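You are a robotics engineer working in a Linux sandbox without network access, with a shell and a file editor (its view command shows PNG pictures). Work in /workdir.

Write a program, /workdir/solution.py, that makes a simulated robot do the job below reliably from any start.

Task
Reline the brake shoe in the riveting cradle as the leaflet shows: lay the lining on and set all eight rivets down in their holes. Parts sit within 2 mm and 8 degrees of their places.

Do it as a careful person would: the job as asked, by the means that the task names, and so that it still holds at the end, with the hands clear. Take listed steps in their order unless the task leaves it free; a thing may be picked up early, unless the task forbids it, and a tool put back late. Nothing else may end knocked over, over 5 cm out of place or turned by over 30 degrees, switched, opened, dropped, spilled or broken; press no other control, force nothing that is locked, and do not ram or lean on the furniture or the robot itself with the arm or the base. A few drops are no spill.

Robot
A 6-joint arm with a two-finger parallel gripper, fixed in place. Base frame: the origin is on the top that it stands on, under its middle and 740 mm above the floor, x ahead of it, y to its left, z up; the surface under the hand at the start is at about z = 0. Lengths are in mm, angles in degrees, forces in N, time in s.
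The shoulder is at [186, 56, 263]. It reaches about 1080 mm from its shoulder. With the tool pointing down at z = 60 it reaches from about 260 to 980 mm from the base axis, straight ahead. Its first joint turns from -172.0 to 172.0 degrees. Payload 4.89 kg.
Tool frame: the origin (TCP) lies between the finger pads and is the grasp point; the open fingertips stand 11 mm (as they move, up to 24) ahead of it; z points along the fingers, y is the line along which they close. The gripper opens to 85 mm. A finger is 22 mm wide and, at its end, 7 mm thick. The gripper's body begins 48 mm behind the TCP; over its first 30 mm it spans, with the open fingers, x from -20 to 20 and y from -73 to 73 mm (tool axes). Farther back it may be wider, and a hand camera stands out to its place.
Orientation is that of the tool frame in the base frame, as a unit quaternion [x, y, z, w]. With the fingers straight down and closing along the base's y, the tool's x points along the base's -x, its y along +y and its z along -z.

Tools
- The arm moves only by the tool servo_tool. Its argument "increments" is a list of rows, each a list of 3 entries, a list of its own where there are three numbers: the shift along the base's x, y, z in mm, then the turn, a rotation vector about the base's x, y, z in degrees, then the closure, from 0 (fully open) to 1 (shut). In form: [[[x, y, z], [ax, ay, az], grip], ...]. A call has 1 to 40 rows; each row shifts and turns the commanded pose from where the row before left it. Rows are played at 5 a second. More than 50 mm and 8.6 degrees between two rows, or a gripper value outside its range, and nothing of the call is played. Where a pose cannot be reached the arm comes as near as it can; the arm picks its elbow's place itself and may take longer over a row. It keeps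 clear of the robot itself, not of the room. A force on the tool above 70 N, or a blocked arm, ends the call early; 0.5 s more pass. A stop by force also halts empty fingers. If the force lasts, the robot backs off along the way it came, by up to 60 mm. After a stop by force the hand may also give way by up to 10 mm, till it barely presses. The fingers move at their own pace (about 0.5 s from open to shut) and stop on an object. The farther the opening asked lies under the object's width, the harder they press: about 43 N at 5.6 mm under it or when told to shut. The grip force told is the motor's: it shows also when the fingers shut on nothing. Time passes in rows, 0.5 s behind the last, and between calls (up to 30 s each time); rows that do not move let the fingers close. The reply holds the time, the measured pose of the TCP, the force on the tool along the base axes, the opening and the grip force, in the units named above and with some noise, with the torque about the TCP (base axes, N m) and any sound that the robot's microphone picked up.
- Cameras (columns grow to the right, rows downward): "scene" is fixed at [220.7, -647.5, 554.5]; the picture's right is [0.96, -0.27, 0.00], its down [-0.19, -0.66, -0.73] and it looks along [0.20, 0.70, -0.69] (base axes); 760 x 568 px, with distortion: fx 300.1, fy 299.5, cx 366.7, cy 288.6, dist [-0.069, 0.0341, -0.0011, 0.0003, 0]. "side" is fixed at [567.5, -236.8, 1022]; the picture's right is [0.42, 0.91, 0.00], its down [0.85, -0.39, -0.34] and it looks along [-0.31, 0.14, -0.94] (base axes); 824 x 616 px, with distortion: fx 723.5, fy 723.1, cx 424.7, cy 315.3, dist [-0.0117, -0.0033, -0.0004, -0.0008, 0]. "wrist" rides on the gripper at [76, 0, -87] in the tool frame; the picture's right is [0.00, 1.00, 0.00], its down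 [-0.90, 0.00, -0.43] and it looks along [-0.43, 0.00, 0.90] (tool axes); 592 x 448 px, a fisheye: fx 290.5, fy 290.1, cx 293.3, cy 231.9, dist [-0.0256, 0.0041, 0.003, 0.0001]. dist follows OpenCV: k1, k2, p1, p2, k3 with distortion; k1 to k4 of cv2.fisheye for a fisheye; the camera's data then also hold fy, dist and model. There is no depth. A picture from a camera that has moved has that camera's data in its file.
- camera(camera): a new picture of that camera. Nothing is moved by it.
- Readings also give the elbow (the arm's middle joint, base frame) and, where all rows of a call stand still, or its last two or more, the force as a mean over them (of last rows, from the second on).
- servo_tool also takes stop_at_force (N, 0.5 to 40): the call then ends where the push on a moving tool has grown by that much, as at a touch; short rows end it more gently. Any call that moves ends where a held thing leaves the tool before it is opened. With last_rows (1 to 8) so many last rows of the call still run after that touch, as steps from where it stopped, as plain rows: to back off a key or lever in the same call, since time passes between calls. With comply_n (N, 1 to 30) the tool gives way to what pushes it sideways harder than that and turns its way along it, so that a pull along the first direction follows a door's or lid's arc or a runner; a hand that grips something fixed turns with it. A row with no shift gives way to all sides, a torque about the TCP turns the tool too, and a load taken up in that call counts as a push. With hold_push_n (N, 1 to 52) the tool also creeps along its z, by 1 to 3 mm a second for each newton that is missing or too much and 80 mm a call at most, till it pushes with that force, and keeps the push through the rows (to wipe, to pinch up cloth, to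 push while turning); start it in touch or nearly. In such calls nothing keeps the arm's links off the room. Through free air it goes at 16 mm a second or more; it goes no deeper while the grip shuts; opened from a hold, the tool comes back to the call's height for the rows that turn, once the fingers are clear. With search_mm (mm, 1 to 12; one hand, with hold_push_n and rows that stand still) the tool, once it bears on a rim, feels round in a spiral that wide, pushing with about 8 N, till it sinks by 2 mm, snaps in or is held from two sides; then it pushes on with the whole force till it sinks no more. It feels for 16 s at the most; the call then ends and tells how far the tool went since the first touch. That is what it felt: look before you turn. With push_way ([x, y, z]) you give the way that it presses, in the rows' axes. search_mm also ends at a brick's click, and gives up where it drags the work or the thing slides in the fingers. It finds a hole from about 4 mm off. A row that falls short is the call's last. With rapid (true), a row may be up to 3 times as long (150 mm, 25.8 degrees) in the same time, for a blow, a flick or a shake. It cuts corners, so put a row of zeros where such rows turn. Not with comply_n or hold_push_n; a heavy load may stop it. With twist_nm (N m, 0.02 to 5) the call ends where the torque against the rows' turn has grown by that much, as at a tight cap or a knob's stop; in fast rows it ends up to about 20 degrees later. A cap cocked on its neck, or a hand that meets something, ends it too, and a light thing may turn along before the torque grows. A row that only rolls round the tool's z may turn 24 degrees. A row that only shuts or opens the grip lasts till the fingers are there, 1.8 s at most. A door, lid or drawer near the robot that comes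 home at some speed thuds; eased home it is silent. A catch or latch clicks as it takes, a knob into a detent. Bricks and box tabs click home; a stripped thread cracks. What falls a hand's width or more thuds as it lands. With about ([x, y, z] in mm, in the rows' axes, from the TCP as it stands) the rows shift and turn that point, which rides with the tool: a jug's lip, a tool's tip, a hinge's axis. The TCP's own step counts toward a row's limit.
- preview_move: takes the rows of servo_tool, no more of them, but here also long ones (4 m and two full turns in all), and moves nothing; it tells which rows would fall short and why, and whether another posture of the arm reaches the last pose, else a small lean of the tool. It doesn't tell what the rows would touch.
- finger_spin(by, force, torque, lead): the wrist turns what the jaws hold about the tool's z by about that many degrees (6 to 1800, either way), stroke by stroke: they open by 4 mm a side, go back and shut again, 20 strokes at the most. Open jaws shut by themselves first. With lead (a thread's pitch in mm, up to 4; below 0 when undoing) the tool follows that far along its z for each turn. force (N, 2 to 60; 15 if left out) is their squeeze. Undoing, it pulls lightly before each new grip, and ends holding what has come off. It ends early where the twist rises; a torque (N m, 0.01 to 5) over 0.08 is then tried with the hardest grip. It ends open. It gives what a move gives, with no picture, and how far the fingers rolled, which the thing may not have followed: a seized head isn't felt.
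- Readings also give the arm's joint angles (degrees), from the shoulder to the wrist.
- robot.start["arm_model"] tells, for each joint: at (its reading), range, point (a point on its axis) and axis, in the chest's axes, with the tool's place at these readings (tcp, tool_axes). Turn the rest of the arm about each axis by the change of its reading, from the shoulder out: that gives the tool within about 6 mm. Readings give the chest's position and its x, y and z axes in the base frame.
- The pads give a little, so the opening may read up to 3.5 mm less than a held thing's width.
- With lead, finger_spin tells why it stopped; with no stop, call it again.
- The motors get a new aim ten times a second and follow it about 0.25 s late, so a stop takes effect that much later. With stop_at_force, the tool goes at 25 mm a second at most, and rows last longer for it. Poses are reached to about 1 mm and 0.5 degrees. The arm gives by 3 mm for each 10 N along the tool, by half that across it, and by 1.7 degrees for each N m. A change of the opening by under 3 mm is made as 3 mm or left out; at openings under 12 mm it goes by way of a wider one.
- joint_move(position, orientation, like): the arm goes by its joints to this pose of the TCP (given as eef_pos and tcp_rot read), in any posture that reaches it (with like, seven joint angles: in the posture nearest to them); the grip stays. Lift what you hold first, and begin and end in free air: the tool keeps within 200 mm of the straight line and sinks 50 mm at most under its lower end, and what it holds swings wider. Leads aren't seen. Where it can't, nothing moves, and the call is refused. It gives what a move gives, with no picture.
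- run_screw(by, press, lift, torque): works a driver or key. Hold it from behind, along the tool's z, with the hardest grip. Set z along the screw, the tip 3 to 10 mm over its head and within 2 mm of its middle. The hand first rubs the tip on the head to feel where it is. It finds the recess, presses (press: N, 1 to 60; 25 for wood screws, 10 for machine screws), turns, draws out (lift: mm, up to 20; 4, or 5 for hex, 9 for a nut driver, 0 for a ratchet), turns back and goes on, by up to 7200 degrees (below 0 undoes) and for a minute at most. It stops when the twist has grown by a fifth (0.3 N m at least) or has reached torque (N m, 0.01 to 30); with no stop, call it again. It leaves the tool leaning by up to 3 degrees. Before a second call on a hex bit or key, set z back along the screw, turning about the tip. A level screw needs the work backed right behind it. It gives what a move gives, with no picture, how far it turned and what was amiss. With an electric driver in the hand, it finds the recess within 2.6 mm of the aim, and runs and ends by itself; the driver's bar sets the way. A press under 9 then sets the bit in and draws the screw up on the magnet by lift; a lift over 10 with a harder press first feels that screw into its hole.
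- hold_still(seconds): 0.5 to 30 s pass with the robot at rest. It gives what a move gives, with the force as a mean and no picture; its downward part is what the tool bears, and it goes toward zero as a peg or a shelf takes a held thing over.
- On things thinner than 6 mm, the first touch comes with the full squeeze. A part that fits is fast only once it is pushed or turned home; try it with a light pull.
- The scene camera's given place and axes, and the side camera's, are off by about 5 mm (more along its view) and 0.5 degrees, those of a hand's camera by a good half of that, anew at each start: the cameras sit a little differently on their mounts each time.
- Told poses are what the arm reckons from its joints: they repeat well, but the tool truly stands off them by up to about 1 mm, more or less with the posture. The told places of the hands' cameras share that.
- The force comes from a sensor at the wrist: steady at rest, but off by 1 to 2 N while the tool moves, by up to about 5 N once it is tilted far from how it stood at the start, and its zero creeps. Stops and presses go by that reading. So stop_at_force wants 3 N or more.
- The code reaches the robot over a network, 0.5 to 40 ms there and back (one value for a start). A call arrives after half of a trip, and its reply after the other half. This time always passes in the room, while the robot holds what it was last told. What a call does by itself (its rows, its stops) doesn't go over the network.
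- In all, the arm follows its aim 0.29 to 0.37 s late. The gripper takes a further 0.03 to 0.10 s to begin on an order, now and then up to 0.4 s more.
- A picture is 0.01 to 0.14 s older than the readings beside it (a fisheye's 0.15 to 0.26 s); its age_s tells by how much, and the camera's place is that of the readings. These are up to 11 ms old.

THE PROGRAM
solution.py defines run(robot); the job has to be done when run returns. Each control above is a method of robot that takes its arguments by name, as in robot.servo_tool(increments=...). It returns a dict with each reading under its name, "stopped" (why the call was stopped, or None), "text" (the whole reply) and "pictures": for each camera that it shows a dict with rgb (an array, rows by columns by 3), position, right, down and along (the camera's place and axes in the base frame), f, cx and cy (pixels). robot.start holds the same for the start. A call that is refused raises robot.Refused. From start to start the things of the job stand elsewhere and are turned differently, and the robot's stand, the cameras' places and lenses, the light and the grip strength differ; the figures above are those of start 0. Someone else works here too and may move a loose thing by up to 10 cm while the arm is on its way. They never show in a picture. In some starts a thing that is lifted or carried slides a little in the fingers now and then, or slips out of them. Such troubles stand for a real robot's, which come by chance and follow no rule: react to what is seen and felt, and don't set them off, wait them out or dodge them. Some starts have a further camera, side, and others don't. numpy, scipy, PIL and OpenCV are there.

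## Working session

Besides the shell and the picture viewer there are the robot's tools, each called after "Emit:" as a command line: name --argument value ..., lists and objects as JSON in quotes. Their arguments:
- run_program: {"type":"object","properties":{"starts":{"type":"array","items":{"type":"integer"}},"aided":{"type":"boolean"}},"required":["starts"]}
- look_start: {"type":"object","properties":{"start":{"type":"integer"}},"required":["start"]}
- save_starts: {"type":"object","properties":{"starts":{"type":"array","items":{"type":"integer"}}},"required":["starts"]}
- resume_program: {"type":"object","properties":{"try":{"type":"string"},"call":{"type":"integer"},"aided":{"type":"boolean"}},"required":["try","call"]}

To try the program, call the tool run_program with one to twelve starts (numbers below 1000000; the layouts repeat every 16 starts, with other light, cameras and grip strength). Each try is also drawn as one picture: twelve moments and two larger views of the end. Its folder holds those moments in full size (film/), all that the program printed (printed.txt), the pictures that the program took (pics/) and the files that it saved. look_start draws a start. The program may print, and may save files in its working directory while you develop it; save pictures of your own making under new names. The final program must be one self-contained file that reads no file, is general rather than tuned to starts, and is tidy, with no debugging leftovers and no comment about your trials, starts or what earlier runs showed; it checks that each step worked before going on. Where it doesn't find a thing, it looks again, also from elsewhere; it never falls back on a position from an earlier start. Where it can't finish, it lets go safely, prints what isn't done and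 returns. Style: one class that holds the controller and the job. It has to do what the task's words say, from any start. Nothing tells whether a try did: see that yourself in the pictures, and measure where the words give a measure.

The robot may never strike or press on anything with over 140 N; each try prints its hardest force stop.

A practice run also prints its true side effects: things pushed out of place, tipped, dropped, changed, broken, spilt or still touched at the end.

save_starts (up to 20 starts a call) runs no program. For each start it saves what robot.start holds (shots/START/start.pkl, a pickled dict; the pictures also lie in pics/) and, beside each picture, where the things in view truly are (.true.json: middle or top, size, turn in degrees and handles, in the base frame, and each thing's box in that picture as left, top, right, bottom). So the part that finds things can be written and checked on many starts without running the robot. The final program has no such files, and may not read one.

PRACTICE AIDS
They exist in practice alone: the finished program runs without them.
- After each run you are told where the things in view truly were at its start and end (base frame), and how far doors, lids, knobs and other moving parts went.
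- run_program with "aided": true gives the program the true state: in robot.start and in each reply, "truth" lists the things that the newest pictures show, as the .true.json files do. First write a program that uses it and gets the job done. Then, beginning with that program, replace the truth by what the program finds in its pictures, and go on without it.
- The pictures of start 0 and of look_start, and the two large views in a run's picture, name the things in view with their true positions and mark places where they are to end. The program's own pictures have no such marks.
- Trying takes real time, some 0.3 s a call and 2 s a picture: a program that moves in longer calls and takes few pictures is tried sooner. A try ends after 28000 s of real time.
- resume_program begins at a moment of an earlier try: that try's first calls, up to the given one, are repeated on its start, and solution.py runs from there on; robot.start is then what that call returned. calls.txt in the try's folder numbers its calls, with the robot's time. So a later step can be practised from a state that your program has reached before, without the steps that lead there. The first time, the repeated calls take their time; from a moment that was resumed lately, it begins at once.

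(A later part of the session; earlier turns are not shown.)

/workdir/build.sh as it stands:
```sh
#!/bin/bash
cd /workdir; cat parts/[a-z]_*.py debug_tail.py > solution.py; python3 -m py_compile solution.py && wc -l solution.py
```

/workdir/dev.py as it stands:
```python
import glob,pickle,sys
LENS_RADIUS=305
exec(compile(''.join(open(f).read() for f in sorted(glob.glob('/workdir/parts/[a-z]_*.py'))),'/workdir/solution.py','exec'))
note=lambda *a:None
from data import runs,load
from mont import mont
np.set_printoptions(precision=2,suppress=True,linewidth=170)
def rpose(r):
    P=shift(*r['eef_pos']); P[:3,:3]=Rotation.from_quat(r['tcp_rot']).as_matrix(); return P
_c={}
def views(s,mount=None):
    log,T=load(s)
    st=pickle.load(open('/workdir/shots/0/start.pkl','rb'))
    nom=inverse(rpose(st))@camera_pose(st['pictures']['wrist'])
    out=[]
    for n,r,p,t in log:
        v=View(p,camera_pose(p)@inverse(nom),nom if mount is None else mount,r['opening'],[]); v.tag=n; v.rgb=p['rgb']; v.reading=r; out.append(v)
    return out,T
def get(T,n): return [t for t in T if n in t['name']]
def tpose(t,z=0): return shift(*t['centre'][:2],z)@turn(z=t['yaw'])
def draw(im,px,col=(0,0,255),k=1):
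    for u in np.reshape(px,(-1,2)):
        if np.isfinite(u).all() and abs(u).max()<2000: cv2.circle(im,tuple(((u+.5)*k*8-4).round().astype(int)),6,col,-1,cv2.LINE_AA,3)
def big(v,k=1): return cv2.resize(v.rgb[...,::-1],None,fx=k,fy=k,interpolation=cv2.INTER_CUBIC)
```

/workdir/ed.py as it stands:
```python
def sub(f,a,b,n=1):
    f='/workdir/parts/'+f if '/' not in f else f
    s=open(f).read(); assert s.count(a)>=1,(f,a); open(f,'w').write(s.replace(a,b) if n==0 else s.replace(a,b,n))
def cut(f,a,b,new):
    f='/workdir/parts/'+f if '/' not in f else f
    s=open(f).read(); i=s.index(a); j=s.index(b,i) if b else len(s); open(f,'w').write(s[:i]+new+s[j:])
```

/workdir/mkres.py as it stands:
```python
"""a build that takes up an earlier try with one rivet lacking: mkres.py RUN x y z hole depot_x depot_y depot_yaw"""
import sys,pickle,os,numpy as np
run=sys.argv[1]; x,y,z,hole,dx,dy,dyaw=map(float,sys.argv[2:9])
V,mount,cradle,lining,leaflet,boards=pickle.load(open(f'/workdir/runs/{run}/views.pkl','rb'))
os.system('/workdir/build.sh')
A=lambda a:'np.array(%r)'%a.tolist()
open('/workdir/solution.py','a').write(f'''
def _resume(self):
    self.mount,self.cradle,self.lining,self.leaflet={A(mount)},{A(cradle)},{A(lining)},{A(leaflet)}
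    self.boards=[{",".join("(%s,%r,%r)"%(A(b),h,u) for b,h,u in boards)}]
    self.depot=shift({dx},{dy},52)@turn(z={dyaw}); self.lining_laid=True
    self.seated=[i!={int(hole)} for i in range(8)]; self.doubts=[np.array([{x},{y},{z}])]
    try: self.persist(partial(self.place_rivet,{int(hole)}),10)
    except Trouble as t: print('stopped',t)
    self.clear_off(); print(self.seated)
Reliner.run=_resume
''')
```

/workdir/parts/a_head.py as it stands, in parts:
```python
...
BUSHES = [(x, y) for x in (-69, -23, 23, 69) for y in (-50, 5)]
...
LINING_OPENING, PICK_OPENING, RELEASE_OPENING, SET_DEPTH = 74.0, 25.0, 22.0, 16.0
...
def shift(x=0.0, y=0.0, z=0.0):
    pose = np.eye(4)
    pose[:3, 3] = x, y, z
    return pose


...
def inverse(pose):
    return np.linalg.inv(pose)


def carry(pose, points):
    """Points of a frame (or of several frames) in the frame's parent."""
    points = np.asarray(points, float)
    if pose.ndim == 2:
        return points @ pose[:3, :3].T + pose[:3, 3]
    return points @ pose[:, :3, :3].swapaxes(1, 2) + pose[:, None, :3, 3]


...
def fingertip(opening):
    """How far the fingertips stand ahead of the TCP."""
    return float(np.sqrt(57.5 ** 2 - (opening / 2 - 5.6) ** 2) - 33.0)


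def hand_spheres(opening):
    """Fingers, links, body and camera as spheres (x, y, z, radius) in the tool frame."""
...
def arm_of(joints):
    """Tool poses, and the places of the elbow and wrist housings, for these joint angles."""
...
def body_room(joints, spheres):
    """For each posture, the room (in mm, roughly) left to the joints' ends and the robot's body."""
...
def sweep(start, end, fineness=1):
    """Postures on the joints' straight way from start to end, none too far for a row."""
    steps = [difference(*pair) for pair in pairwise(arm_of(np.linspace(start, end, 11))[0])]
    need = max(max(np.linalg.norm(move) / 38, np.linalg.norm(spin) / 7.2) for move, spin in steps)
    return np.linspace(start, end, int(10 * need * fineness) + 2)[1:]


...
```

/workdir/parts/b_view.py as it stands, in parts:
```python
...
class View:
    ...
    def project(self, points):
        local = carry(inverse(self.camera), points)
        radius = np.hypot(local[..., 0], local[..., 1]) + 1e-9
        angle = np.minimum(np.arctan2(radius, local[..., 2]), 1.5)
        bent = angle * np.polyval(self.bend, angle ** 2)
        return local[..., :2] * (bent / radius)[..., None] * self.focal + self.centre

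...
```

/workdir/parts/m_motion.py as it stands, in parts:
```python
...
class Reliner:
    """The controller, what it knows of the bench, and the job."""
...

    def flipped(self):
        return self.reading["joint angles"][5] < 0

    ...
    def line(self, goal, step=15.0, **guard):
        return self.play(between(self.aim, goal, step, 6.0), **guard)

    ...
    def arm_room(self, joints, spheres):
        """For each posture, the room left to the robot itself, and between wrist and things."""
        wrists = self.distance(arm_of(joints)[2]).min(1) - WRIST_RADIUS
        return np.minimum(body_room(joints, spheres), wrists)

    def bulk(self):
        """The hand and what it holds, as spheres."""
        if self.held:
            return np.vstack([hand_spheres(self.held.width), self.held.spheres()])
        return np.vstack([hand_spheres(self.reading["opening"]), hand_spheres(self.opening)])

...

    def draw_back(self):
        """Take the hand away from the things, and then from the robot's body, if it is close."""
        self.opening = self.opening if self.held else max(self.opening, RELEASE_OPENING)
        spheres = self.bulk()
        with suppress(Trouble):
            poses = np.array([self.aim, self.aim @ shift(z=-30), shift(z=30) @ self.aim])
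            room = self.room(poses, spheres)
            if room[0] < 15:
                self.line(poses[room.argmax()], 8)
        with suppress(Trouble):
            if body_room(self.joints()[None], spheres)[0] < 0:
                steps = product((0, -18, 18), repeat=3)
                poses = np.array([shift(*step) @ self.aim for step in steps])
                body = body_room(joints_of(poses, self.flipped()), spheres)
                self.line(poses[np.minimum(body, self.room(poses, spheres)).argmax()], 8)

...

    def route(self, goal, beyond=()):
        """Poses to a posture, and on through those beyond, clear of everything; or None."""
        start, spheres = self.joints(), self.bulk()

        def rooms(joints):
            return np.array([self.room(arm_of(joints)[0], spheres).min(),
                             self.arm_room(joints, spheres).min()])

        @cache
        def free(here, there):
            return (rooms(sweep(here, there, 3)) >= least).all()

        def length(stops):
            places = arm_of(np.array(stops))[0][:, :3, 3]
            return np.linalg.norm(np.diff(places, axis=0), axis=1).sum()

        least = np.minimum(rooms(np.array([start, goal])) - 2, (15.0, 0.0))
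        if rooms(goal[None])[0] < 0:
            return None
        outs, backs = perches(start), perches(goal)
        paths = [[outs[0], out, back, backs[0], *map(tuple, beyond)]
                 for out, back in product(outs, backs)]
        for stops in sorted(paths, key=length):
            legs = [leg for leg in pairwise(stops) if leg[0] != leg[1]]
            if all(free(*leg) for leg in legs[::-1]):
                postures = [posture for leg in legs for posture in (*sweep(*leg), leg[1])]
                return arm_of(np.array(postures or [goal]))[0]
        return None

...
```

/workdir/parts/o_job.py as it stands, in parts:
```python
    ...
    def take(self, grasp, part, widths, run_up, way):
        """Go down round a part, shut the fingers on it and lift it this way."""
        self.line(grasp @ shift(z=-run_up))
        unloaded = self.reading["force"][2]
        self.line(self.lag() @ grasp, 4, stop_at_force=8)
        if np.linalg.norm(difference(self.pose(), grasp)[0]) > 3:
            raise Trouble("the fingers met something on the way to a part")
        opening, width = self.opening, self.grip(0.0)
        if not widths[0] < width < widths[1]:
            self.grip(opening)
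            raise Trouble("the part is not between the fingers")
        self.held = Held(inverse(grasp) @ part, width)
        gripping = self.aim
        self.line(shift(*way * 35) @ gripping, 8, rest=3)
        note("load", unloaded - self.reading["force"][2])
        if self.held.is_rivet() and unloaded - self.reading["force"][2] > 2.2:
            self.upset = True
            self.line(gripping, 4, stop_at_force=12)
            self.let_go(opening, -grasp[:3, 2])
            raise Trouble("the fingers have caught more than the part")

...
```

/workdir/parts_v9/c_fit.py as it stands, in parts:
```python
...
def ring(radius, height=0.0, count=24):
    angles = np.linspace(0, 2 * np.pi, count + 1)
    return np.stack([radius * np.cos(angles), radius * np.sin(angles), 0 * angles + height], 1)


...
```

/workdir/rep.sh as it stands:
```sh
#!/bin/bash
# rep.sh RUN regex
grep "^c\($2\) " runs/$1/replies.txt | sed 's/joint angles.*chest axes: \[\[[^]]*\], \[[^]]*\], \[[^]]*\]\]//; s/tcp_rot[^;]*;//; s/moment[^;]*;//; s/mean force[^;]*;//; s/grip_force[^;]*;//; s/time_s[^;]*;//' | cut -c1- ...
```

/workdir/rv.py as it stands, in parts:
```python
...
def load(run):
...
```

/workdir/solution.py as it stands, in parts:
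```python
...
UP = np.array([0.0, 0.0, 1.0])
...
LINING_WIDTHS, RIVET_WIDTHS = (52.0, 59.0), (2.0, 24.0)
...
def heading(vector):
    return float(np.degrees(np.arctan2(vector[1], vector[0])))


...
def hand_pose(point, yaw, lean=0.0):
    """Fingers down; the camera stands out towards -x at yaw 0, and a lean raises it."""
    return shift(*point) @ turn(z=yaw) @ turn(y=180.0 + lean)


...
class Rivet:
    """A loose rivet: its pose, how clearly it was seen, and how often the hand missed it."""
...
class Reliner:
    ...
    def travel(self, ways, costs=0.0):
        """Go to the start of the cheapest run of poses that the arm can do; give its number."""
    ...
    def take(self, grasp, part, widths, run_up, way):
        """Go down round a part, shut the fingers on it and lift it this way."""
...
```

View /workdir/v/a.png

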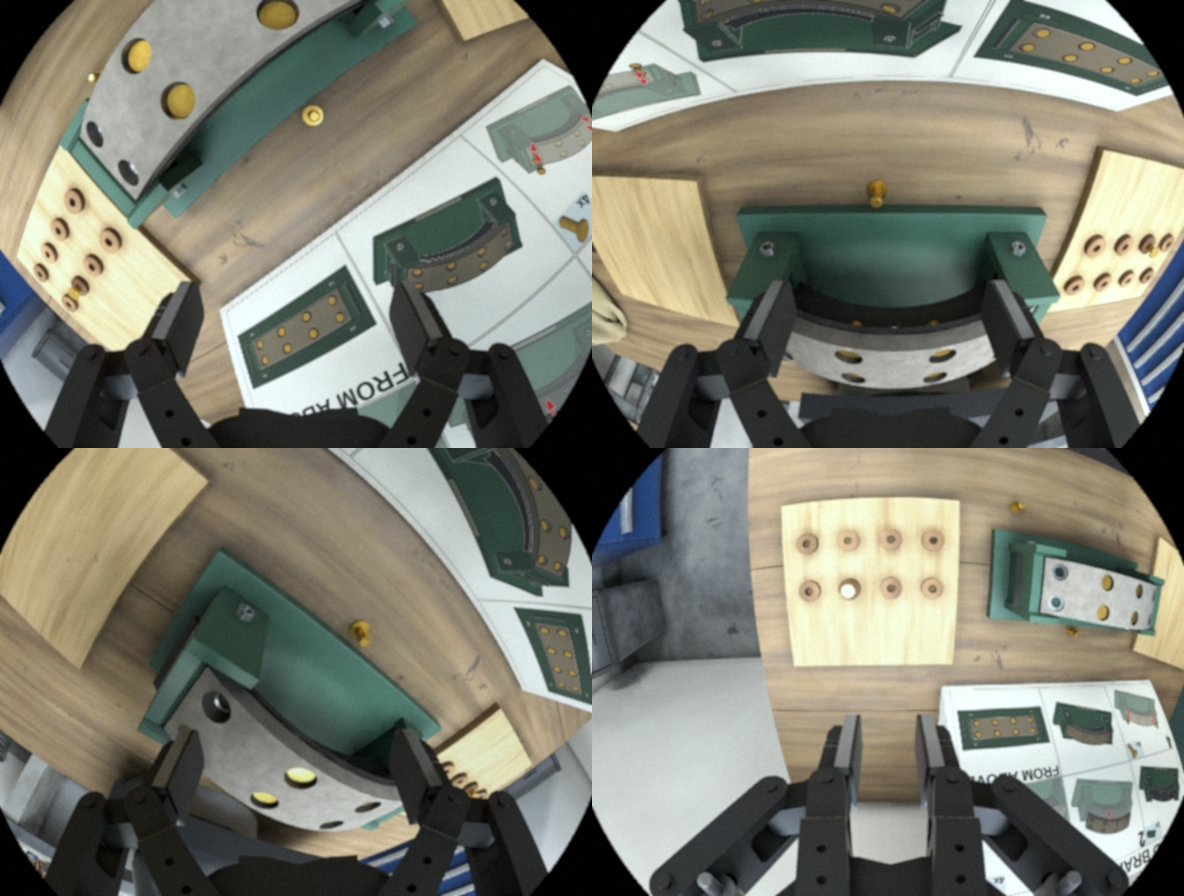

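```bash
cd /workdir; cat > /tmp/x.py <<'E'
import sys; sys.path.insert(0,'/workdir')
from rv import *
V,m=load('041_start3')
r=Reliner.__new__(Reliner); r.__dict__.update(m); r.rivets=[]
for o in (85,55,25): print(o, r.room(V[47].hand[None],hand_spheres(o)))
E
python3 /tmp/x.py
python3 - <<'E'
import sys; sys.path.insert(0,'/workdir')
from ed import *
cut('m_motion.py','''    def route(self, goal, beyond=()):''','''        outs, backs = perches''','''    def route(self, goal, beyond=()):
        """Poses to a posture, and on through those beyond, clear of everything; or None.

        Only near its ends may the way be as tight as they are.
        """
        start, spheres = self.joints(), self.bulk()
        ends = arm_of(np.array([start, goal]))[0]
        end_room = self.room(ends, spheres)
        least_room = min(end_room.min() - 2, 15)
        least_arm_room = min(self.arm_room(np.array([start, goal]), spheres).min() - 2, 0)

        @cache
        def free(here, there):
            joints = sweep(here, there, 3)
            poses = arm_of(joints)[0]
            from_ends = np.linalg.norm(poses[:, None, :3, 3] - ends[:, :3, 3], axis=2).min(1)
            wanted = np.maximum(least_room, np.minimum(from_ends / 5 - 12, 8))
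            return ((self.room(poses, spheres) >= wanted).all()
                    and self.arm_room(joints, spheres).min() >= least_arm_room)

        def length(stops):
            places = arm_of(np.array(stops))[0][:, :3, 3]
            return np.linalg.norm(np.diff(places, axis=0), axis=1).sum()

        if end_room[1] < 0:
            return None
''')
cut('m_motion.py','''    def draw_back(self):''','''        with suppress(Trouble):
            if body_room(''','''    def make_room(self):
        """Where the fingers lack room to open or close as they are to, first back off as is."""
        wanted, spheres = self.opening, self.bulk()
        backs = [pose for way in (30, 60) for pose in (self.aim @ shift(z=-way),
                                                       shift(z=way) @ self.aim)]
        room = self.room(np.array([self.aim, *backs]), spheres)
        if room[0] < 12 and room[1:].max() > room[0]:
            note("make room", room)
            self.opening = wanted if self.held else self.reading["opening"]
            with suppress(Trouble):
                self.line(backs[np.minimum(room[1:], 20).argmax()], 8)
            self.opening = wanted

    def draw_back(self):
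        """Take the hand away from the things, and then from the robot's body, if it is close."""
        self.opening = self.opening if self.held else max(self.opening, RELEASE_OPENING)
        spheres = self.bulk()
        with suppress(Trouble):
            poses = np.array([self.aim, self.aim @ shift(z=-30), shift(z=30) @ self.aim])
            room = self.room(poses, spheres)
            if room[0] < 15:
                self.line(poses[room.argmax()], 8)
''')
E
sed -n '/def make_room/,/def in_reach/p' parts/m_motion.py; sed -n '/def travel/,$p' parts/m_motion.py | head -8
```

```text
85 [15.]
55 [2.81]
25 [-4.54]
    def make_room(self):
        """Where the fingers lack room to open or close as they are to, first back off as is."""
        wanted, spheres = self.opening, self.bulk()
        backs = [pose for way in (30, 60) for pose in (self.aim @ shift(z=-way),
                                                       shift(z=way) @ self.aim)]
        room = self.room(np.array([self.aim, *backs]), spheres)
        if room[0] < 12 and room[1:].max() > room[0]:
            note("make room", room)
            self.opening = wanted if self.held else self.reading["opening"]
            with suppress(Trouble):
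                self.line(backs[np.minimum(room[1:], 20).argmax()], 8)
            self.opening = wanted

    def draw_back(self):
        """Take the hand away from the things, and then from the robot's body, if it is close."""
        self.opening = self.opening if self.held else max(self.opening, RELEASE_OPENING)
        spheres = self.bulk()
        with suppress(Trouble):
            poses = np.array([self.aim, self.aim @ shift(z=-30), shift(z=30) @ self.aim])
            room = self.room(poses, spheres)
            if room[0] < 15:
                self.line(poses[room.argmax()], 8)
        with suppress(Trouble):
            if body_room(self.joints()[None], spheres)[0] < 0:
                steps = product((0, -18, 18), repeat=3)
                poses = np.array([shift(*step) @ self.aim for step in steps])
                body = body_room(joints_of(poses, self.flipped()), spheres)
                self.line(poses[np.minimum(body, self.room(poses, spheres)).argmax()], 8)

    def in_reach(self, poses):
    def travel(self, ways, costs=0.0):
        """Go to the start of the cheapest run of poses that the arm can do; give its number."""
        ways = np.array(ways)
        starts = np.array([joints_of(ways[:, 0], flipped) for flipped in (False, True)])
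        costs = costs + np.zeros((2, len(ways)))
        for _ in range(14):
            totals = costs + self.effort(ways)
            choice = np.unravel_index(totals.argmin(), totals.shape)
```

```bash
cd /workdir; python3 - <<'E'
import sys; sys.path.insert(0,'/workdir')
from ed import *
cut('m_motion.py','''    def make_room(self):''','''        with suppress(Trouble):
            if body_room(''','''    def back_off(self, spheres):
        """If these spheres are close to something, move the hand back or up, where that helps."""
        poses = np.array([self.aim, self.aim @ shift(z=-30), shift(z=30) @ self.aim])
        if self.room(poses, spheres)[0] < 15:
            note("back off", self.room(poses, spheres), self.room(poses, self.bulk()))
            with suppress(Trouble):
                self.line(poses[self.room(poses, self.bulk()).argmax()], 8)

    def make_room(self):
        """Before the empty fingers open or close, take them to where they have room for it."""
        wanted, spheres = self.opening, self.bulk()
        if not self.held and abs(wanted - self.reading["opening"]) > 5:
            self.opening = self.reading["opening"]
            self.back_off(spheres)
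            self.back_off(spheres)
            self.opening = wanted

    def draw_back(self):
        """Take the hand away from the things, and then from the robot's body, if it is close."""
        self.opening = self.opening if self.held else max(self.opening, RELEASE_OPENING)
        spheres = self.bulk()
        self.back_off(spheres)
''')
sub('m_motion.py','''        ways = np.array(ways)
        starts''','''        self.make_room()
        ways = np.array(ways)
        starts''')
sub('m_motion.py','''    def flipped(self):''','''    def load(self):
        """The downward force on the hand, after rows that stood still."""
        return -self.reading["mean force"][2]

    def flipped(self):''')
sub('o_job.py','''        self.line(grasp @ shift(z=-run_up))
        unloaded = self.reading["force"][2]
''','''        self.line(grasp @ shift(z=-run_up), rest=3)
        unloaded = self.load()
''')
sub('o_job.py','unloaded - self.reading["force"][2]','self.load() - unloaded',0)
E
./build.sh; grep -n "mean" /workdir/*.py /workdir/exp/*.py | grep -i "force" | grep -v "^/workdir/solution\|t24" | head; python3 - <<'E'
import pickle
s=pickle.load(open('/workdir/shots/0/start.pkl','rb')); print(s.keys())
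E
```

```text
1987 solution.py
/workdir/exp/e1.py:17:        f=np.array(me.reading.get('mean force',me.reading.get('mean_force',me.reading['force'])))
dict_keys(['stopped', 'text', 'time_s', 'eef_pos', 'tcp_rot', 'force', 'moment', 'opening', 'grip_force', 'joint angles', 'elbow', 'chest position', 'chest axes', 'pictures', 'arm_model'])
```

```bash
cd /workdir; python3 mkres.py 041_start3 0 0 0 4 293 307 -98; cat >> solution.py <<'E'
def _resume2(self):
    persist=self.persist
    def p(step,n):
        self.doubts=[]; self.seated=[i<4 for i in range(8)]; self.opening=85.0
        self.rivets=[Rivet(shift(332,-263,33),0.9,True)]
        self.persist=persist
        return persist(step,2)
    self.persist=p
    _resume(self); print(self.reading.keys())
Reliner.run=_resume2
E
grep -n " c22[0-9] \|seat" runs/041_start3/notes.txt | head -12 | cut -c1-150
```

```text
1987 solution.py
42:154s c100 #22 seat 0 seated (0.55 1.00 1.00 0.00)
52:177s c117 #25 seat 1 seated (0.62 1.00 1.00 0.00)
68:228s c152 #32 seat 2 seated (0.60 1.00 1.00 0.00)
76:249s c167 #35 seat 3 seated (0.58 1.00 1.00 0.00)
85:286s c184 #38 seat 4 None (0.58 1.00 1.00 0.00)
99:344s c227 #47 rivets ((0.82 (375 37 0) -1.00))
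100:344s c227 #47 TRUE [91.5 -86.6 10.8] 180 found 0.81
101:344s c227 #47 TRUE [-12.3 67.6 10.8] 180 found 0.99
102:346s c229 #47 TROUBLE stopped in row 2: the force on the tool passed its limit at 70 N (the readings are from after the stop); the commanded pose 
103:346s c229 #47 stopped: stopped in row 2: the force on the tool passed its limit at 70 N (the  | open 53.20 at (350.70 64.70 118.00)
161:501s c320 #63 seat 5 None (0.93 0.00 0.00 0.00)
221:795s c458 #96 seat 6 seated (0.79 1.00 1.00 0.00)
```

Emit:
resume_program --try "041_start3" --call 227 --aided true

```text
start 3: the program ran to its end; ended at 431 s after 65 calls; force stops 0; side effects: none; picture: runs/042_start3/film.png
truly, at the start (base frame, mm): new brake lining middle [293.0, 307.0, 32.0], turned -98.0 degrees; brass rivet middle [256.0, -127.0, 6.0], turned 170.0 degrees; brass rivet middle [392.0, 155.0, 10.0], turned -168.0 degrees; brass rivet middle [224.0, -53.0, 10.0], turned 32.0 degrees; brass rivet middle [332.0, -217.0, 22.0], turned -90.0 degrees; brass rivet middle [168.0, -317.0, 10.0], turned 104.0 degrees; brass rivet middle [332.0, -263.0, 22.0], turned -90.0 degrees; brass rivet middle [252.0, -345.0, 10.0], turned -135.0 degrees; brass rivet middle [409.0, -174.0, 22.0], turned 101.0 degrees; relining leaflet middle [552.0, 62.0, 133.0], turned -89.0 degrees; riveting cradle middle [310.0, 25.0, 49.0], turned -90.0 degrees; rivet board middle [327.0, -240.0, 10.0], turned -90.0 degrees
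truly, at the end (base frame, mm): new brake lining middle [310.0, 25.0, 89.0], turned -90.0 degrees; brass rivet middle [294.0, 99.0, 76.0], turned -149.0 degrees; brass rivet middle [325.0, 51.0, 92.0], turned 171.0 degrees; brass rivet middle [222.0, -67.0, 10.0], turned 147.0 degrees; brass rivet middle [294.0, 51.0, 92.0], turned -90.0 degrees; brass rivet middle [376.0, 37.0, 10.0], turned -52.0 degrees; brass rivet middle [299.0, 353.0, 22.0], turned -157.0 degrees; brass rivet middle [326.0, 0.0, 92.0], turned -101.0 degrees; brass rivet middle [294.0, 0.0, 92.0], turned 80.0 degrees; riveting cradle middle [310.0, 25.0, 49.0], turned -90.0 degrees; relining leaflet middle [552.0, 62.0, 133.0], turned -89.0 degrees; rivet board middle [327.0, -240.0, 10.0], turned -90.0 degrees; lining board middle [312.0, 304.0, 6.0], turned -98.0 degrees
stopped a rivet does not go into its hole
[True, True, True, True, False, False, False, False]
dict_keys(['stopped', 'text', 'time_s', 'eef_pos', 'tcp_rot', 'force', 'mean force', 'moment', 'opening', 'grip_force', 'joint angles', 'elbow', "joints allow a turn about the tool's z of", 'chest position', 'chest axes', 'truth', 'pictures'])
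```

```bash
cd /workdir; cut -c1-200 runs/042_start3/notes.txt; sed -n 76,86p runs/041_start3/notes.txt | cut -c1-200;  sed -n 135,163p runs/041_start3/notes.txt | cut -c1-200
```

```text
344s c0 #-1 back off [-5.0 22.6 21.1] [14.6 43.4 40.8]
350s c3 #-1 pick [332.0 -263.0 33.0] cost 7.08 lean 0.00 hold 0.00 [-64.8 6.9 141.9 148.8 90.0 155.2] False 25.00
350s c4 #0 match 0.84 [-0.5 -1.8 0.0]
358s c8 #0 load 1.06
364s c11 #1 held 0.61 [-0.5 -0.0 -0.3] [0.1 -0.1 -0.0] cost 6.94 lean 27.42 [22.6 -2.7 146.8 132.7 115.1 94.9]
364s c11 #1    true slide [-1.3 -0.2 0.4] err [0.9 0.2 -0.7]
364s c11 #1 set 4 depth 16.00 lining [0.5 -0.0 -0.4]
366s c13 #1 stopped: stopped in row 4: the force on the tool changed by as much as was aske | open 15.60 at (293.60 123.80 120.90)
366s c13 #1 push 0 left 12.39
369s c15 #1 stopped: stopped in row 5: the force on the tool changed by as much as was aske | open 15.60 at (291.80 124.50 120.70)
369s c15 #1 push 1 left 12.53
372s c17 #1 stopped: stopped in row 4: the force on the tool changed by as much as was aske | open 15.60 at (292.20 123.00 121.40)
372s c17 #1 push 2 left 12.46
374s c19 #1 stopped: stopped in row 4: the force on the tool changed by as much as was aske | open 15.60 at (292.10 122.00 121.90)
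374s c19 #1 push 3 left 12.45
376s c21 #1 stopped: stopped in row 4: the force on the tool changed by as much as was aske | open 15.60 at (294.10 122.10 121.80)
376s c21 #1 push 4 left 12.41
379s c23 #1 stopped: stopped in row 4: the force on the tool changed by as much as was aske | open 15.60 at (294.10 122.50 121.60)
379s c23 #1 push 5 left 12.41
381s c25 #1 stopped: stopped in row 4: the force on the tool changed by as much as was aske | open 15.60 at (293.90 124.00 120.60)
381s c25 #1 push 6 left 12.21
382s c26 #1 TROUBLE a rivet does not go into its hole
382s c26 #1 back off [9.9 39.9 36.3] [9.9 39.9 36.3]
393s c36 #4 leaflet 1.00
393s c36 #4 board 0.98 [320.4 -239.4]
393s c36 #4 board 1.00 [308.4 304.6]
393s c36 #4 stock 0.70 2.49 0.28
398s c39 #5 held 0.62 [0.6 -0.0 0.5] [1.1 0.5 0.0] cost 9.29 lean 27.45 [22.5 -2.8 146.7 132.5 115.1 -40.1]
398s c39 #5    true slide [-1.7 -1.5 0.5] err [2.4 1.3 -0.0]
398s c39 #5 set 4 depth 15.50 lining [-1.1 -1.7 0.6]
400s c41 #5 stopped: stopped in row 4: the force on the tool changed by as much as was aske | open 15.60 at (291.70 121.40 122.20)
400s c41 #5 push 0 left 11.37
403s c43 #5 stopped: stopped in row 3: the force on the tool changed by as much as was aske | open 15.60 at (291.80 120.10 122.80)
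403s c43 #5 push 1 left 11.31
405s c45 #5 stopped: stopped in row 4: the force on the tool changed by as much as was aske | open 15.60 at (292.90 121.00 122.10)
405s c45 #5 push 2 left 11.10
408s c47 #5 stopped: stopped in row 4: the force on the tool changed by as much as was aske | open 15.60 at (292.80 121.00 122.30)
408s c47 #5 push 3 left 11.28
410s c49 #5 stopped: stopped in row 3: the force on the tool changed by as much as was aske | open 15.60 at (292.90 122.90 121.20)
410s c49 #5 push 4 left 11.17
413s c51 #5 stopped: stopped in row 3: the force on the tool changed by as much as was aske | open 15.60 at (291.20 122.70 121.30)
413s c51 #5 push 5 left 11.17
415s c53 #5 stopped: stopped in row 3: the force on the tool changed by as much as was aske | open 15.60 at (291.00 120.80 122.40)
415s c53 #5 push 6 left 11.27
416s c54 #5 TROUBLE a rivet does not go into its hole
416s c54 #5 back off [9.0 39.0 35.6] [9.0 39.0 35.6]
420s c58 #6 held 0.69 [0.0 -0.0 -0.0] [-0.9 -0.7 -0.0] cost 0.69 lean 1.33 [36.7 14.6 135.1 149.1 88.8 -45.4]
420s c58 #6    true slide [-2.2 -0.2 -0.1] err [2.1 0.3 0.1]
420s c58 #6 aside [299.4 351.8 52.8] 0.47 1.00
431s c65 #7 cpu 4.23
249s c167 #35 seat 3 seated (0.58 1.00 1.00 0.00)
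254s c169 #35 pick [256.1 -116.5 8.4] cost 65.21 lean 0.00 hold 77.50 [-65.6 14.3 138.9 -26.9 -90.0 33.6] False 25.00
254s c170 #36 match 0.63 [0.2 -0.1 0.0]
260s c174 #36 load 1.80
260s c174 #36 flip
279s c179 #37 held 0.63 [0.3 -0.0 0.1] [0.2 -1.7 -0.7] cost 22.78 lean 59.46 [-20.1 16.8 129.8 88.2 76.0 -149.2]
279s c179 #37    true slide [0.4 -0.1 -0.8] err [-0.1 -0.1 1.2]
279s c179 #37 set 4 depth 14.75 lining [0.0 -0.0 0.0]
282s c181 #37 push 0 left -0.58
286s c184 #38 seat 4 None (0.58 1.00 1.00 0.00)
294s c189 #39 pick [166.4 -317.5 21.0] cost 9.51 lean 0.00 hold 0.00 [-95.1 3.9 149.1 153.0 90.0 -95.1] False 25.00
455s c284 #57 push 5 left 6.05
458s c286 #57 stopped: stopped in row 4: the force on the tool changed by as much as was aske | open 16.00 at (336.90 105.30 114.90)
458s c286 #57 push 6 left 5.87
459s c287 #57 TROUBLE a rivet does not go into its hole
471s c297 #60 leaflet 0.99
471s c297 #60 board 0.97 [324.4 -239.4]
471s c297 #60 board 1.00 [312.4 304.6]
471s c297 #60 stock 0.63 2.18 0.33
477s c300 #61 held 0.64 [-0.6 0.0 -0.4] [10.3 0.5 -1.5] cost 21.73 lean 60.57 [-19.0 20.7 124.4 85.8 74.4 -148.9]
477s c300 #61    true slide [-1.2 -1.4 -1.6] err [0.6 0.8 1.1]
479s c303 #62 held 0.61 [0.0 0.0 -0.0] [0.1 -0.8 -0.6] cost 32.32 lean 59.73 [-21.4 18.8 126.8 87.6 72.2 -145.4]
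479s c303 #62    true slide [-0.6 -0.2 -0.5] err [0.6 0.2 0.6]
479s c303 #62 set 5 depth 13.75 lining [0.0 -0.0 0.0]
482s c305 #62 stopped: stopped in row 6: the force on the tool changed by as much as was aske | open 16.00 at (336.90 103.50 114.50)
482s c305 #62 push 0 left 4.35
485s c307 #62 stopped: stopped in row 4: the force on the tool changed by as much as was aske | open 16.00 at (338.20 103.10 114.00)
485s c307 #62 push 1 left 3.73
487s c309 #62 stopped: stopped in row 4: the force on the tool changed by as much as was aske | open 16.00 at (338.00 104.60 114.00)
487s c309 #62 push 2 left 4.42
490s c311 #62 stopped: stopped in row 4: the force on the tool changed by as much as was aske | open 16.00 at (337.10 106.80 114.30)
490s c311 #62 push 3 left 5.69
492s c313 #62 stopped: stopped in row 5: the force on the tool changed by as much as was aske | open 16.00 at (335.80 106.20 114.10)
492s c313 #62 push 4 left 5.24
495s c315 #62 stopped: stopped in row 5: the force on the tool changed by as much as was aske | open 16.00 at (336.00 104.30 113.70)
495s c315 #62 push 5 left 4.01
498s c317 #62 push 6 left 0.55
501s c320 #63 seat 5 None (0.93 0.00 0.00 0.00)
511s c332 #67 rivets ()
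511s c332 #67 TRUE [91.5 -86.6 10.8] 180 found 0.81
```

```bash
cd /workdir; python3 mkres.py 040_start2 0 0 0 4 301 198 -88; cat >> solution.py <<'E'
def _resume2(self):
    persist=self.persist
    def p(step,n):
        self.doubts=[]; self.seated=[i<4 for i in range(8)]; self.opening=30.0
        self.leaflet=None; self.boards=[]
        self.leaflet=LEAF
        grasp=shift(0.8,0.0,-55.1)@self.aim
        try: self.take(grasp,shift(332,-297,20),RIVET_WIDTHS,16,UP)
        except Trouble: self.draw_back()
        note('held?',self.held is not None,self.upset)
        self.persist=persist
        self.doubts.append(np.array([332,-297,20.]))
        return persist(step,4)
    self.persist=p
    _resume(self)
Reliner.run=_resume2
E
python3 - <<'E' >> solution.py
import pickle
V,mount,cradle,lining,leaflet,boards=pickle.load(open('/workdir/runs/041_start2/views.pkl','rb'))
print('import numpy as np\nLEAF=np.array(%r)'%leaflet.tolist())
E
```

```text
1987 solution.py
```

Emit:
resume_program --try "040_start2" --call 194 --aided true

```text
start 2: the program ran to its end; ended at 399 s after 47 calls; force stops 0; side effects: none; picture: runs/043_start2/film.png
truly, at the start (base frame, mm): new brake lining middle [301.0, 198.0, 32.0], turned -88.0 degrees; brass rivet middle [212.0, -173.0, 10.0], turned -42.0 degrees; brass rivet middle [419.0, -26.0, 10.0], turned -26.0 degrees; brass rivet middle [169.0, -348.0, 10.0], turned -131.0 degrees; brass rivet middle [328.0, -327.0, 22.0], turned -86.0 degrees; brass rivet middle [259.0, -469.0, 10.0], turned -105.0 degrees; brass rivet middle [332.0, -373.0, 22.0], turned -86.0 degrees; brass rivet middle [238.0, -395.0, 22.0], turned 20.0 degrees; brass rivet middle [393.0, -188.0, 10.0], turned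 -117.0 degrees; relining leaflet middle [560.0, -48.0, 133.0], turned -90.0 degrees; rivet board middle [325.0, -350.0, 10.0], turned -86.0 degrees
truly, at the end (base frame, mm): new brake lining middle [309.0, -75.0, 89.0], turned -90.0 degrees; brass rivet middle [193.0, -224.0, 6.0], turned -41.0 degrees; brass rivet middle [325.0, -49.0, 92.0], turned -39.0 degrees; brass rivet middle [169.0, -348.0, 10.0], turned -131.0 degrees; brass rivet middle [294.0, -100.0, 92.0], turned -100.0 degrees; brass rivet middle [294.0, -49.0, 92.0], turned -100.0 degrees; brass rivet middle [294.0, -1.0, 77.0], turned -104.0 degrees; brass rivet middle [326.0, -100.0, 92.0], turned 57.0 degrees; brass rivet middle [402.0, -174.0, 6.0], turned -123.0 degrees; riveting cradle middle [310.0, -75.0, 49.0], turned -90.0 degrees; lining board middle [321.0, 199.0, 6.0], turned -88.0 degrees; relining leaflet middle [560.0, -48.0, 133.0], turned -90.0 degrees
[True, True, True, True, True, False, False, False]
```

```bash
cd /workdir; cut -c1-200 runs/043_start2/notes.txt; ./rep.sh 043_start2 "[1-8]" 200
```

```text
330s c4 #-1 load 3.71
336s c7 #-1 TROUBLE the fingers have caught more than the part
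336s c7 #-1 held? False True
346s c16 #2 leaflet 0.98
346s c16 #2 board 1.00 [325.9 -350.9]
346s c16 #2 board 1.00 [321.9 197.1]
346s c16 #2 stock 0.87 0.73 0.28
359s c25 #5 rivets ((0.81 (384 -355 20) 0.20) (0.65 (408 -167 8) 0.20) (0.38 (190 -237 8) 0.20))
370s c27 #5 pick [384.0 -355.2 20.4] cost 25.18 lean 0.00 hold 77.50 [-63.3 20.3 125.6 145.9 90.0 -43.8] False 25.00
370s c28 #6 match 0.85 [-0.7 -0.2 0.0]
378s c32 #6 load 0.49
384s c35 #7 held 0.65 [-0.2 0.0 -0.1] [-10.2 0.5 0.7] cost 21.62 lean 59.64 [-33.1 18.3 127.0 85.7 87.2 -156.1]
384s c35 #7    true slide [-0.3 0.9 -0.4] err [0.1 -0.3 0.2]
386s c38 #8 held 0.68 [-0.0 -0.1 -0.0] [4.9 -0.3 0.6] cost 25.46 lean 56.77 [-39.5 14.0 131.4 88.9 83.0 -159.9]
386s c38 #8    true slide [-0.3 0.5 0.3] err [0.2 -0.7 -0.2]
386s c38 #8 set 4 depth 14.00 lining [0.0 0.0 -0.0]
390s c40 #8 push 0 left 1.74
394s c43 #9 seat 4 None 0
394s c43 #9 back off [12.9 37.9 30.5] [12.9 37.9 30.5]
399s c47 #10 cpu 11.25
c1 servo_tool 6 [0.8 0.1 -39.1] {} |  eef_pos: [334.4, -311.8, 53.8] ;  force: [0.3, -0.4, 0.2] ;   opening: 29.6 ;  
c2 servo_tool 6 [0.2 -0.7 -16.0] {'stop_at_force': 8} |  eef_pos: [334.8, -312.5, 37.4] ;  force: [-0.1, -0.3, 0.1] ;  opening: 29.6 ;  
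c3 servo_tool 4 [0.0 0.0 0.0] {} |  eef_pos: [334.9, -312.5, 37.7] ;  force: [-0.1, -0.1, 0.3] ;   opening: 12.0 ;  
c4 servo_tool 8 [0.0 0.0 35.0] {} |  eef_pos: [334.9, -312.7, 72.5] ;  force: [0.1, -0.6, -3.8] ;   opening: 11.5 ;  
c5 servo_tool 10 [0.0 0.0 -35.0] {'stop_at_force': 12} |  eef_pos: [335.1, -312.4, 37.9] ;  force: [-0.3, -0.3, -2.4] ;  opening: 11.5 ;  
c6 servo_tool 4 [0.0 0.0 0.0] {} |  eef_pos: [335.1, -312.2, 37.1] ;  force: [0.3, -0.6, -2.0] ;   opening: 30.0 ;  
c7 servo_tool 6 [-0.1 0.1 32.0] {} |  eef_pos: [334.6, -312.4, 68.2] ;  force: [-0.1, -0.4, -3.6] ;  opening: 30.0 ;  
c8 preview_move 11 [30.3 -9.5 184.6] {} | every row is in reach
```

```bash
cd /workdir; cat > /tmp/x.py <<'E'
import sys; sys.path.insert(0,'/workdir')
from rv import *
V,m=load('041_start2')
V0,_=load('040_start2')
r=Reliner.__new__(Reliner); r.__dict__.update(m); r.rivets=[]; r.lining_laid=True
g=shift(0.8,0,-55.1)@V0[41].hand
B=m['boards'][0][0]
for o in (30,21,12):
    S=hand_spheres(o); print(o,r.room(g[None],S))
print('bushes in tool frame',[carry(inverse(g)@B,(x,y,20)).round(1) for x,y in BUSHES if np.linalg.norm(carry(inverse(g)@B,(x,y,20))[:2])<50], fingertip(30))
for ys in ((-4,4),(-10,-4,4,10)):
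    gap=np.array([(x,y,fingertip(16)-2,0) for x in (-12.5,0,12.5) for y in ys]); print(r.room(g[None],gap))
v=V0[41]; im=big(v,3)
for x,y in BUSHES: draw(im,v.project(carry(B@shift(x,y,20),ring(13))),(0,0,255),3)
for o,c in ((30,(255,0,0)),(12,(0,160,0))):
    P=[(x,s*(o/2+y),fingertip(o)) for x in np.linspace(-11,11,9) for y in (0,7) for s in (-1,1)]
    draw(im,v.project(carry(g,np.array(P))),c,3)
cv2.imwrite('v/a.png',im[450:1000,600:1250])
E
python3 /tmp/x.py
```

```text
30 [1.58]
21 [-2.42]
12 [-5.81]
bushes in tool frame [array([-25.7,  19.4,  17.3]), array([16.7,  1.5, 17.5])] 23.726448857653693
[-4.97]
[-4.97]
```

View /workdir/v/a.png

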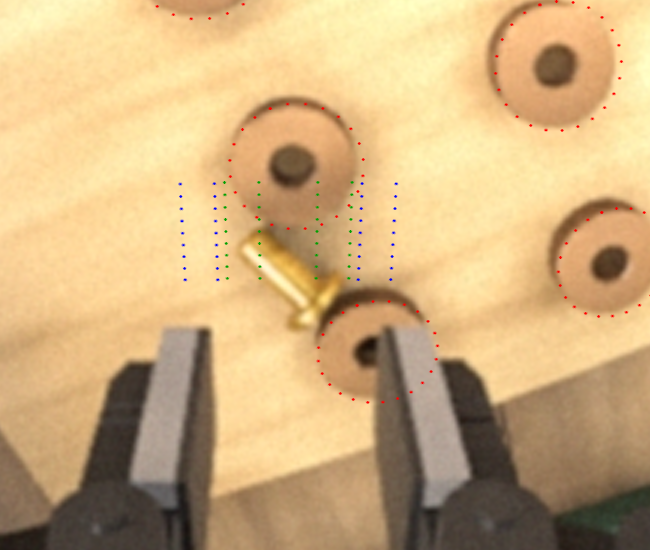

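```bash
cd /workdir; cat > exp/e10.py <<'E'

# the cradle gets shoved in the middle of the job, unknown to the program
_pr=Reliner.place_rivet; _SH={}
def _pr2(self,index):
    rng=np.random.default_rng(int(self.robot.start['pictures']['wrist']['f']*1000))
    when,side,far=rng.integers(1,7),rng.choice([-25,0,25]),rng.uniform(10,30)
    if index==when and not _SH and not self.held:
        _SH[0]=1; self.opening=0.0
        P=lambda a,z:hand_pose(carry(self.cradle,(a,side,z-98)),heading(self.cradle[:3,1]))
        self.travel([[P(-135,150)]]); self.line(P(-135,92),10)
        try: self.line(P(-115+far,92),3)
        except Trouble: pass
        self.line(P(-140,92),10); self.line(P(-140,170),20); self.upset=False
        note('SHOVED',when,side,far)
    return _pr(self,index)
Reliner.place_rivet=_pr2
E
./build.sh; cat exp/e10.py >> solution.py
```

```text
1987 solution.py
```

Emit:
run_program --starts '[0,4,6,7]' --aided true

```text
start 0: the program ran to its end; ended at 1271 s after 547 calls; force stops 0; side effects: none; picture: runs/044_start0/film.png
truly, at the start (base frame, mm): new brake lining middle [286.0, 213.0, 32.0], turned -98.0 degrees; brass rivet middle [225.0, -30.0, 10.0], turned -107.0 degrees; brass rivet middle [396.0, -188.0, 10.0], turned 53.0 degrees; brass rivet middle [281.0, -229.0, 22.0], turned -98.0 degrees; brass rivet middle [348.0, -305.0, 22.0], turned -90.0 degrees; brass rivet middle [167.0, -301.0, 10.0], turned -59.0 degrees; brass rivet middle [348.0, -351.0, 22.0], turned -90.0 degrees; brass rivet middle [252.0, -377.0, 22.0], turned -80.0 degrees; brass rivet middle [427.0, -420.0, 22.0], turned 135.0 degrees; rivet board middle [343.0, -328.0, 10.0], turned -90.0 degrees
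truly, at the end (base frame, mm): new brake lining middle [309.0, -85.0, 89.0], turned -91.0 degrees; brass rivet middle [326.0, -60.0, 92.0], turned -46.0 degrees; brass rivet middle [293.0, -111.0, 92.0], turned 33.0 degrees; brass rivet middle [325.0, -111.0, 92.0], turned -80.0 degrees; brass rivet middle [295.0, -11.0, 76.0], turned -11.0 degrees; brass rivet middle [288.0, 222.0, 18.0], turned -173.0 degrees; brass rivet middle [326.0, -12.0, 76.0], turned 9.0 degrees; brass rivet middle [294.0, -60.0, 92.0], turned -35.0 degrees; brass rivet middle [292.0, -159.0, 77.0], turned 126.0 degrees; riveting cradle middle [309.0, -86.0, 49.0], turned -91.0 degrees; relining leaflet middle [571.0, -56.0, 133.0], turned -92.0 degrees; rivet board middle [343.0, -328.0, 10.0], turned -90.0 degrees; lining board middle [306.0, 210.0, 6.0], turned -98.0 degrees
Stopped: a rivet had to be put down again.
Not done: 1 of the eight rivets are not set.

start 4: the program ran to its end; ended at 471 s after 293 calls; force stops 0; side effects: none; picture: runs/044_start4/film.png
truly, at the start (base frame, mm): new brake lining middle [288.0, 291.0, 32.0], turned -91.0 degrees; brass rivet middle [263.0, -330.0, 22.0], turned 175.0 degrees; brass rivet middle [399.0, -258.0, 22.0], turned 79.0 degrees; brass rivet middle [183.0, -297.0, 10.0], turned 118.0 degrees; brass rivet middle [342.0, -212.0, 22.0], turned -93.0 degrees; brass rivet middle [190.0, -222.0, 10.0], turned -162.0 degrees; brass rivet middle [340.0, -258.0, 22.0], turned -93.0 degrees; brass rivet middle [292.0, -378.0, 10.0], turned -53.0 degrees; brass rivet middle [414.0, -350.0, 6.0], turned 8.0 degrees; relining leaflet middle [562.0, 49.0, 133.0], turned -88.0 degrees; riveting cradle middle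 [310.0, 25.0, 49.0], turned -90.0 degrees
truly, at the end (base frame, mm): new brake lining middle [308.0, 15.0, 89.0], turned -91.0 degrees; brass rivet middle [292.0, -59.0, 76.0], turned 169.0 degrees; brass rivet middle [294.0, 89.0, 76.0], turned 149.0 degrees; brass rivet middle [325.0, 89.0, 76.0], turned -179.0 degrees; brass rivet middle [325.0, 40.0, 92.0], turned -56.0 degrees; brass rivet middle [293.0, -11.0, 92.0], turned -170.0 degrees; brass rivet middle [324.0, -11.0, 92.0], turned -102.0 degrees; brass rivet middle [293.0, 41.0, 92.0], turned 20.0 degrees; brass rivet middle [323.0, -59.0, 76.0], turned 8.0 degrees; riveting cradle middle [309.0, 15.0, 49.0], turned -91.0 degrees; rivet board middle [336.0, -235.0, 10.0], turned -93.0 degrees; relining leaflet middle [562.0, 49.0, 133.0], turned -88.0 degrees; lining board middle [307.0, 290.0, 6.0], turned -91.0 degrees

start 6: the program ran to its end; ended at 425 s after 266 calls; force stops 0; side effects: none; picture: runs/044_start6/film.png
truly, at the start (base frame, mm): new brake lining middle [299.0, 197.0, 32.0], turned -90.0 degrees; brass rivet middle [224.0, -109.0, 10.0], turned 146.0 degrees; brass rivet middle [406.0, -443.0, 10.0], turned -170.0 degrees; brass rivet middle [210.0, -212.0, 10.0], turned 100.0 degrees; brass rivet middle [320.0, -312.0, 22.0], turned -90.0 degrees; brass rivet middle [304.0, -230.0, 10.0], turned -151.0 degrees; brass rivet middle [320.0, -358.0, 22.0], turned -90.0 degrees; brass rivet middle [303.0, -430.0, 22.0], turned -108.0 degrees; brass rivet middle [404.0, -158.0, 10.0], turned 147.0 degrees; relining leaflet middle [570.0, -42.0, 133.0], turned -93.0 degrees; lining board middle [319.0, 197.0, 6.0], turned -90.0 degrees; riveting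 cradle middle [310.0, -75.0, 49.0], turned -90.0 degrees
truly, at the end (base frame, mm): new brake lining middle [310.0, -84.0, 89.0], turned -91.0 degrees; brass rivet middle [326.0, -59.0, 92.0], turned 149.0 degrees; brass rivet middle [327.0, -11.0, 76.0], turned -32.0 degrees; brass rivet middle [325.0, -111.0, 92.0], turned 100.0 degrees; brass rivet middle [295.0, -11.0, 76.0], turned 9.0 degrees; brass rivet middle [294.0, -110.0, 92.0], turned -149.0 degrees; brass rivet middle [294.0, -59.0, 92.0], turned -90.0 degrees; brass rivet middle [324.0, -159.0, 77.0], turned -32.0 degrees; brass rivet middle [293.0, -158.0, 77.0], turned 76.0 degrees; riveting cradle middle [309.0, -85.0, 49.0], turned -91.0 degrees; rivet board middle [315.0, -335.0, 10.0], turned -90.0 degrees; relining leaflet middle [570.0, -42.0, 133.0], turned -93.0 degrees; lining board middle [319.0, 197.0, 6.0], turned -90.0 degrees

start 7: the program ran to its end; ended at 343 s after 201 calls; force stops 0; side effects: none; picture: runs/044_start7/film.png
truly, at the start (base frame, mm): new brake lining middle [295.0, 285.0, 32.0], turned -90.0 degrees; brass rivet middle [272.0, -127.0, 10.0], turned 100.0 degrees; brass rivet middle [400.0, -289.0, 22.0], turned 125.0 degrees; brass rivet middle [225.0, -319.0, 22.0], turned 106.0 degrees; brass rivet middle [320.0, -212.0, 22.0], turned -90.0 degrees; brass rivet middle [192.0, -290.0, 10.0], turned 15.0 degrees; brass rivet middle [320.0, -258.0, 22.0], turned -90.0 degrees; brass rivet middle [217.0, -216.0, 22.0], turned -145.0 degrees; brass rivet middle [394.0, -18.0, 10.0], turned 151.0 degrees; relining leaflet middle [557.0, 12.0, 133.0], turned -84.0 degrees; riveting cradle middle [310.0, 25.0, 49.0], turned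 -90.0 degrees; lining board middle [315.0, 285.0, 6.0], turned -90.0 degrees
truly, at the end (base frame, mm): new brake lining middle [309.0, 14.0, 89.0], turned -91.0 degrees; brass rivet middle [293.0, -12.0, 92.0], turned 127.0 degrees; brass rivet middle [292.0, -60.0, 77.0], turned 101.0 degrees; brass rivet middle [293.0, 39.0, 92.0], turned 168.0 degrees; brass rivet middle [324.0, -12.0, 92.0], turned -59.0 degrees; brass rivet middle [323.0, -60.0, 77.0], turned 9.0 degrees; brass rivet middle [325.0, 87.0, 76.0], turned -32.0 degrees; brass rivet middle [294.0, 88.0, 76.0], turned -103.0 degrees; brass rivet middle [325.0, 39.0, 92.0], turned -180.0 degrees; riveting cradle middle [309.0, 13.0, 49.0], turned -91.0 degrees; relining leaflet middle [557.0, 12.0, 133.0], turned -84.0 degrees; rivet board middle [315.0, -235.0, 10.0], turned -90.0 degrees; lining board middle [315.0, 285.0, 6.0], turned -90.0 degrees
```

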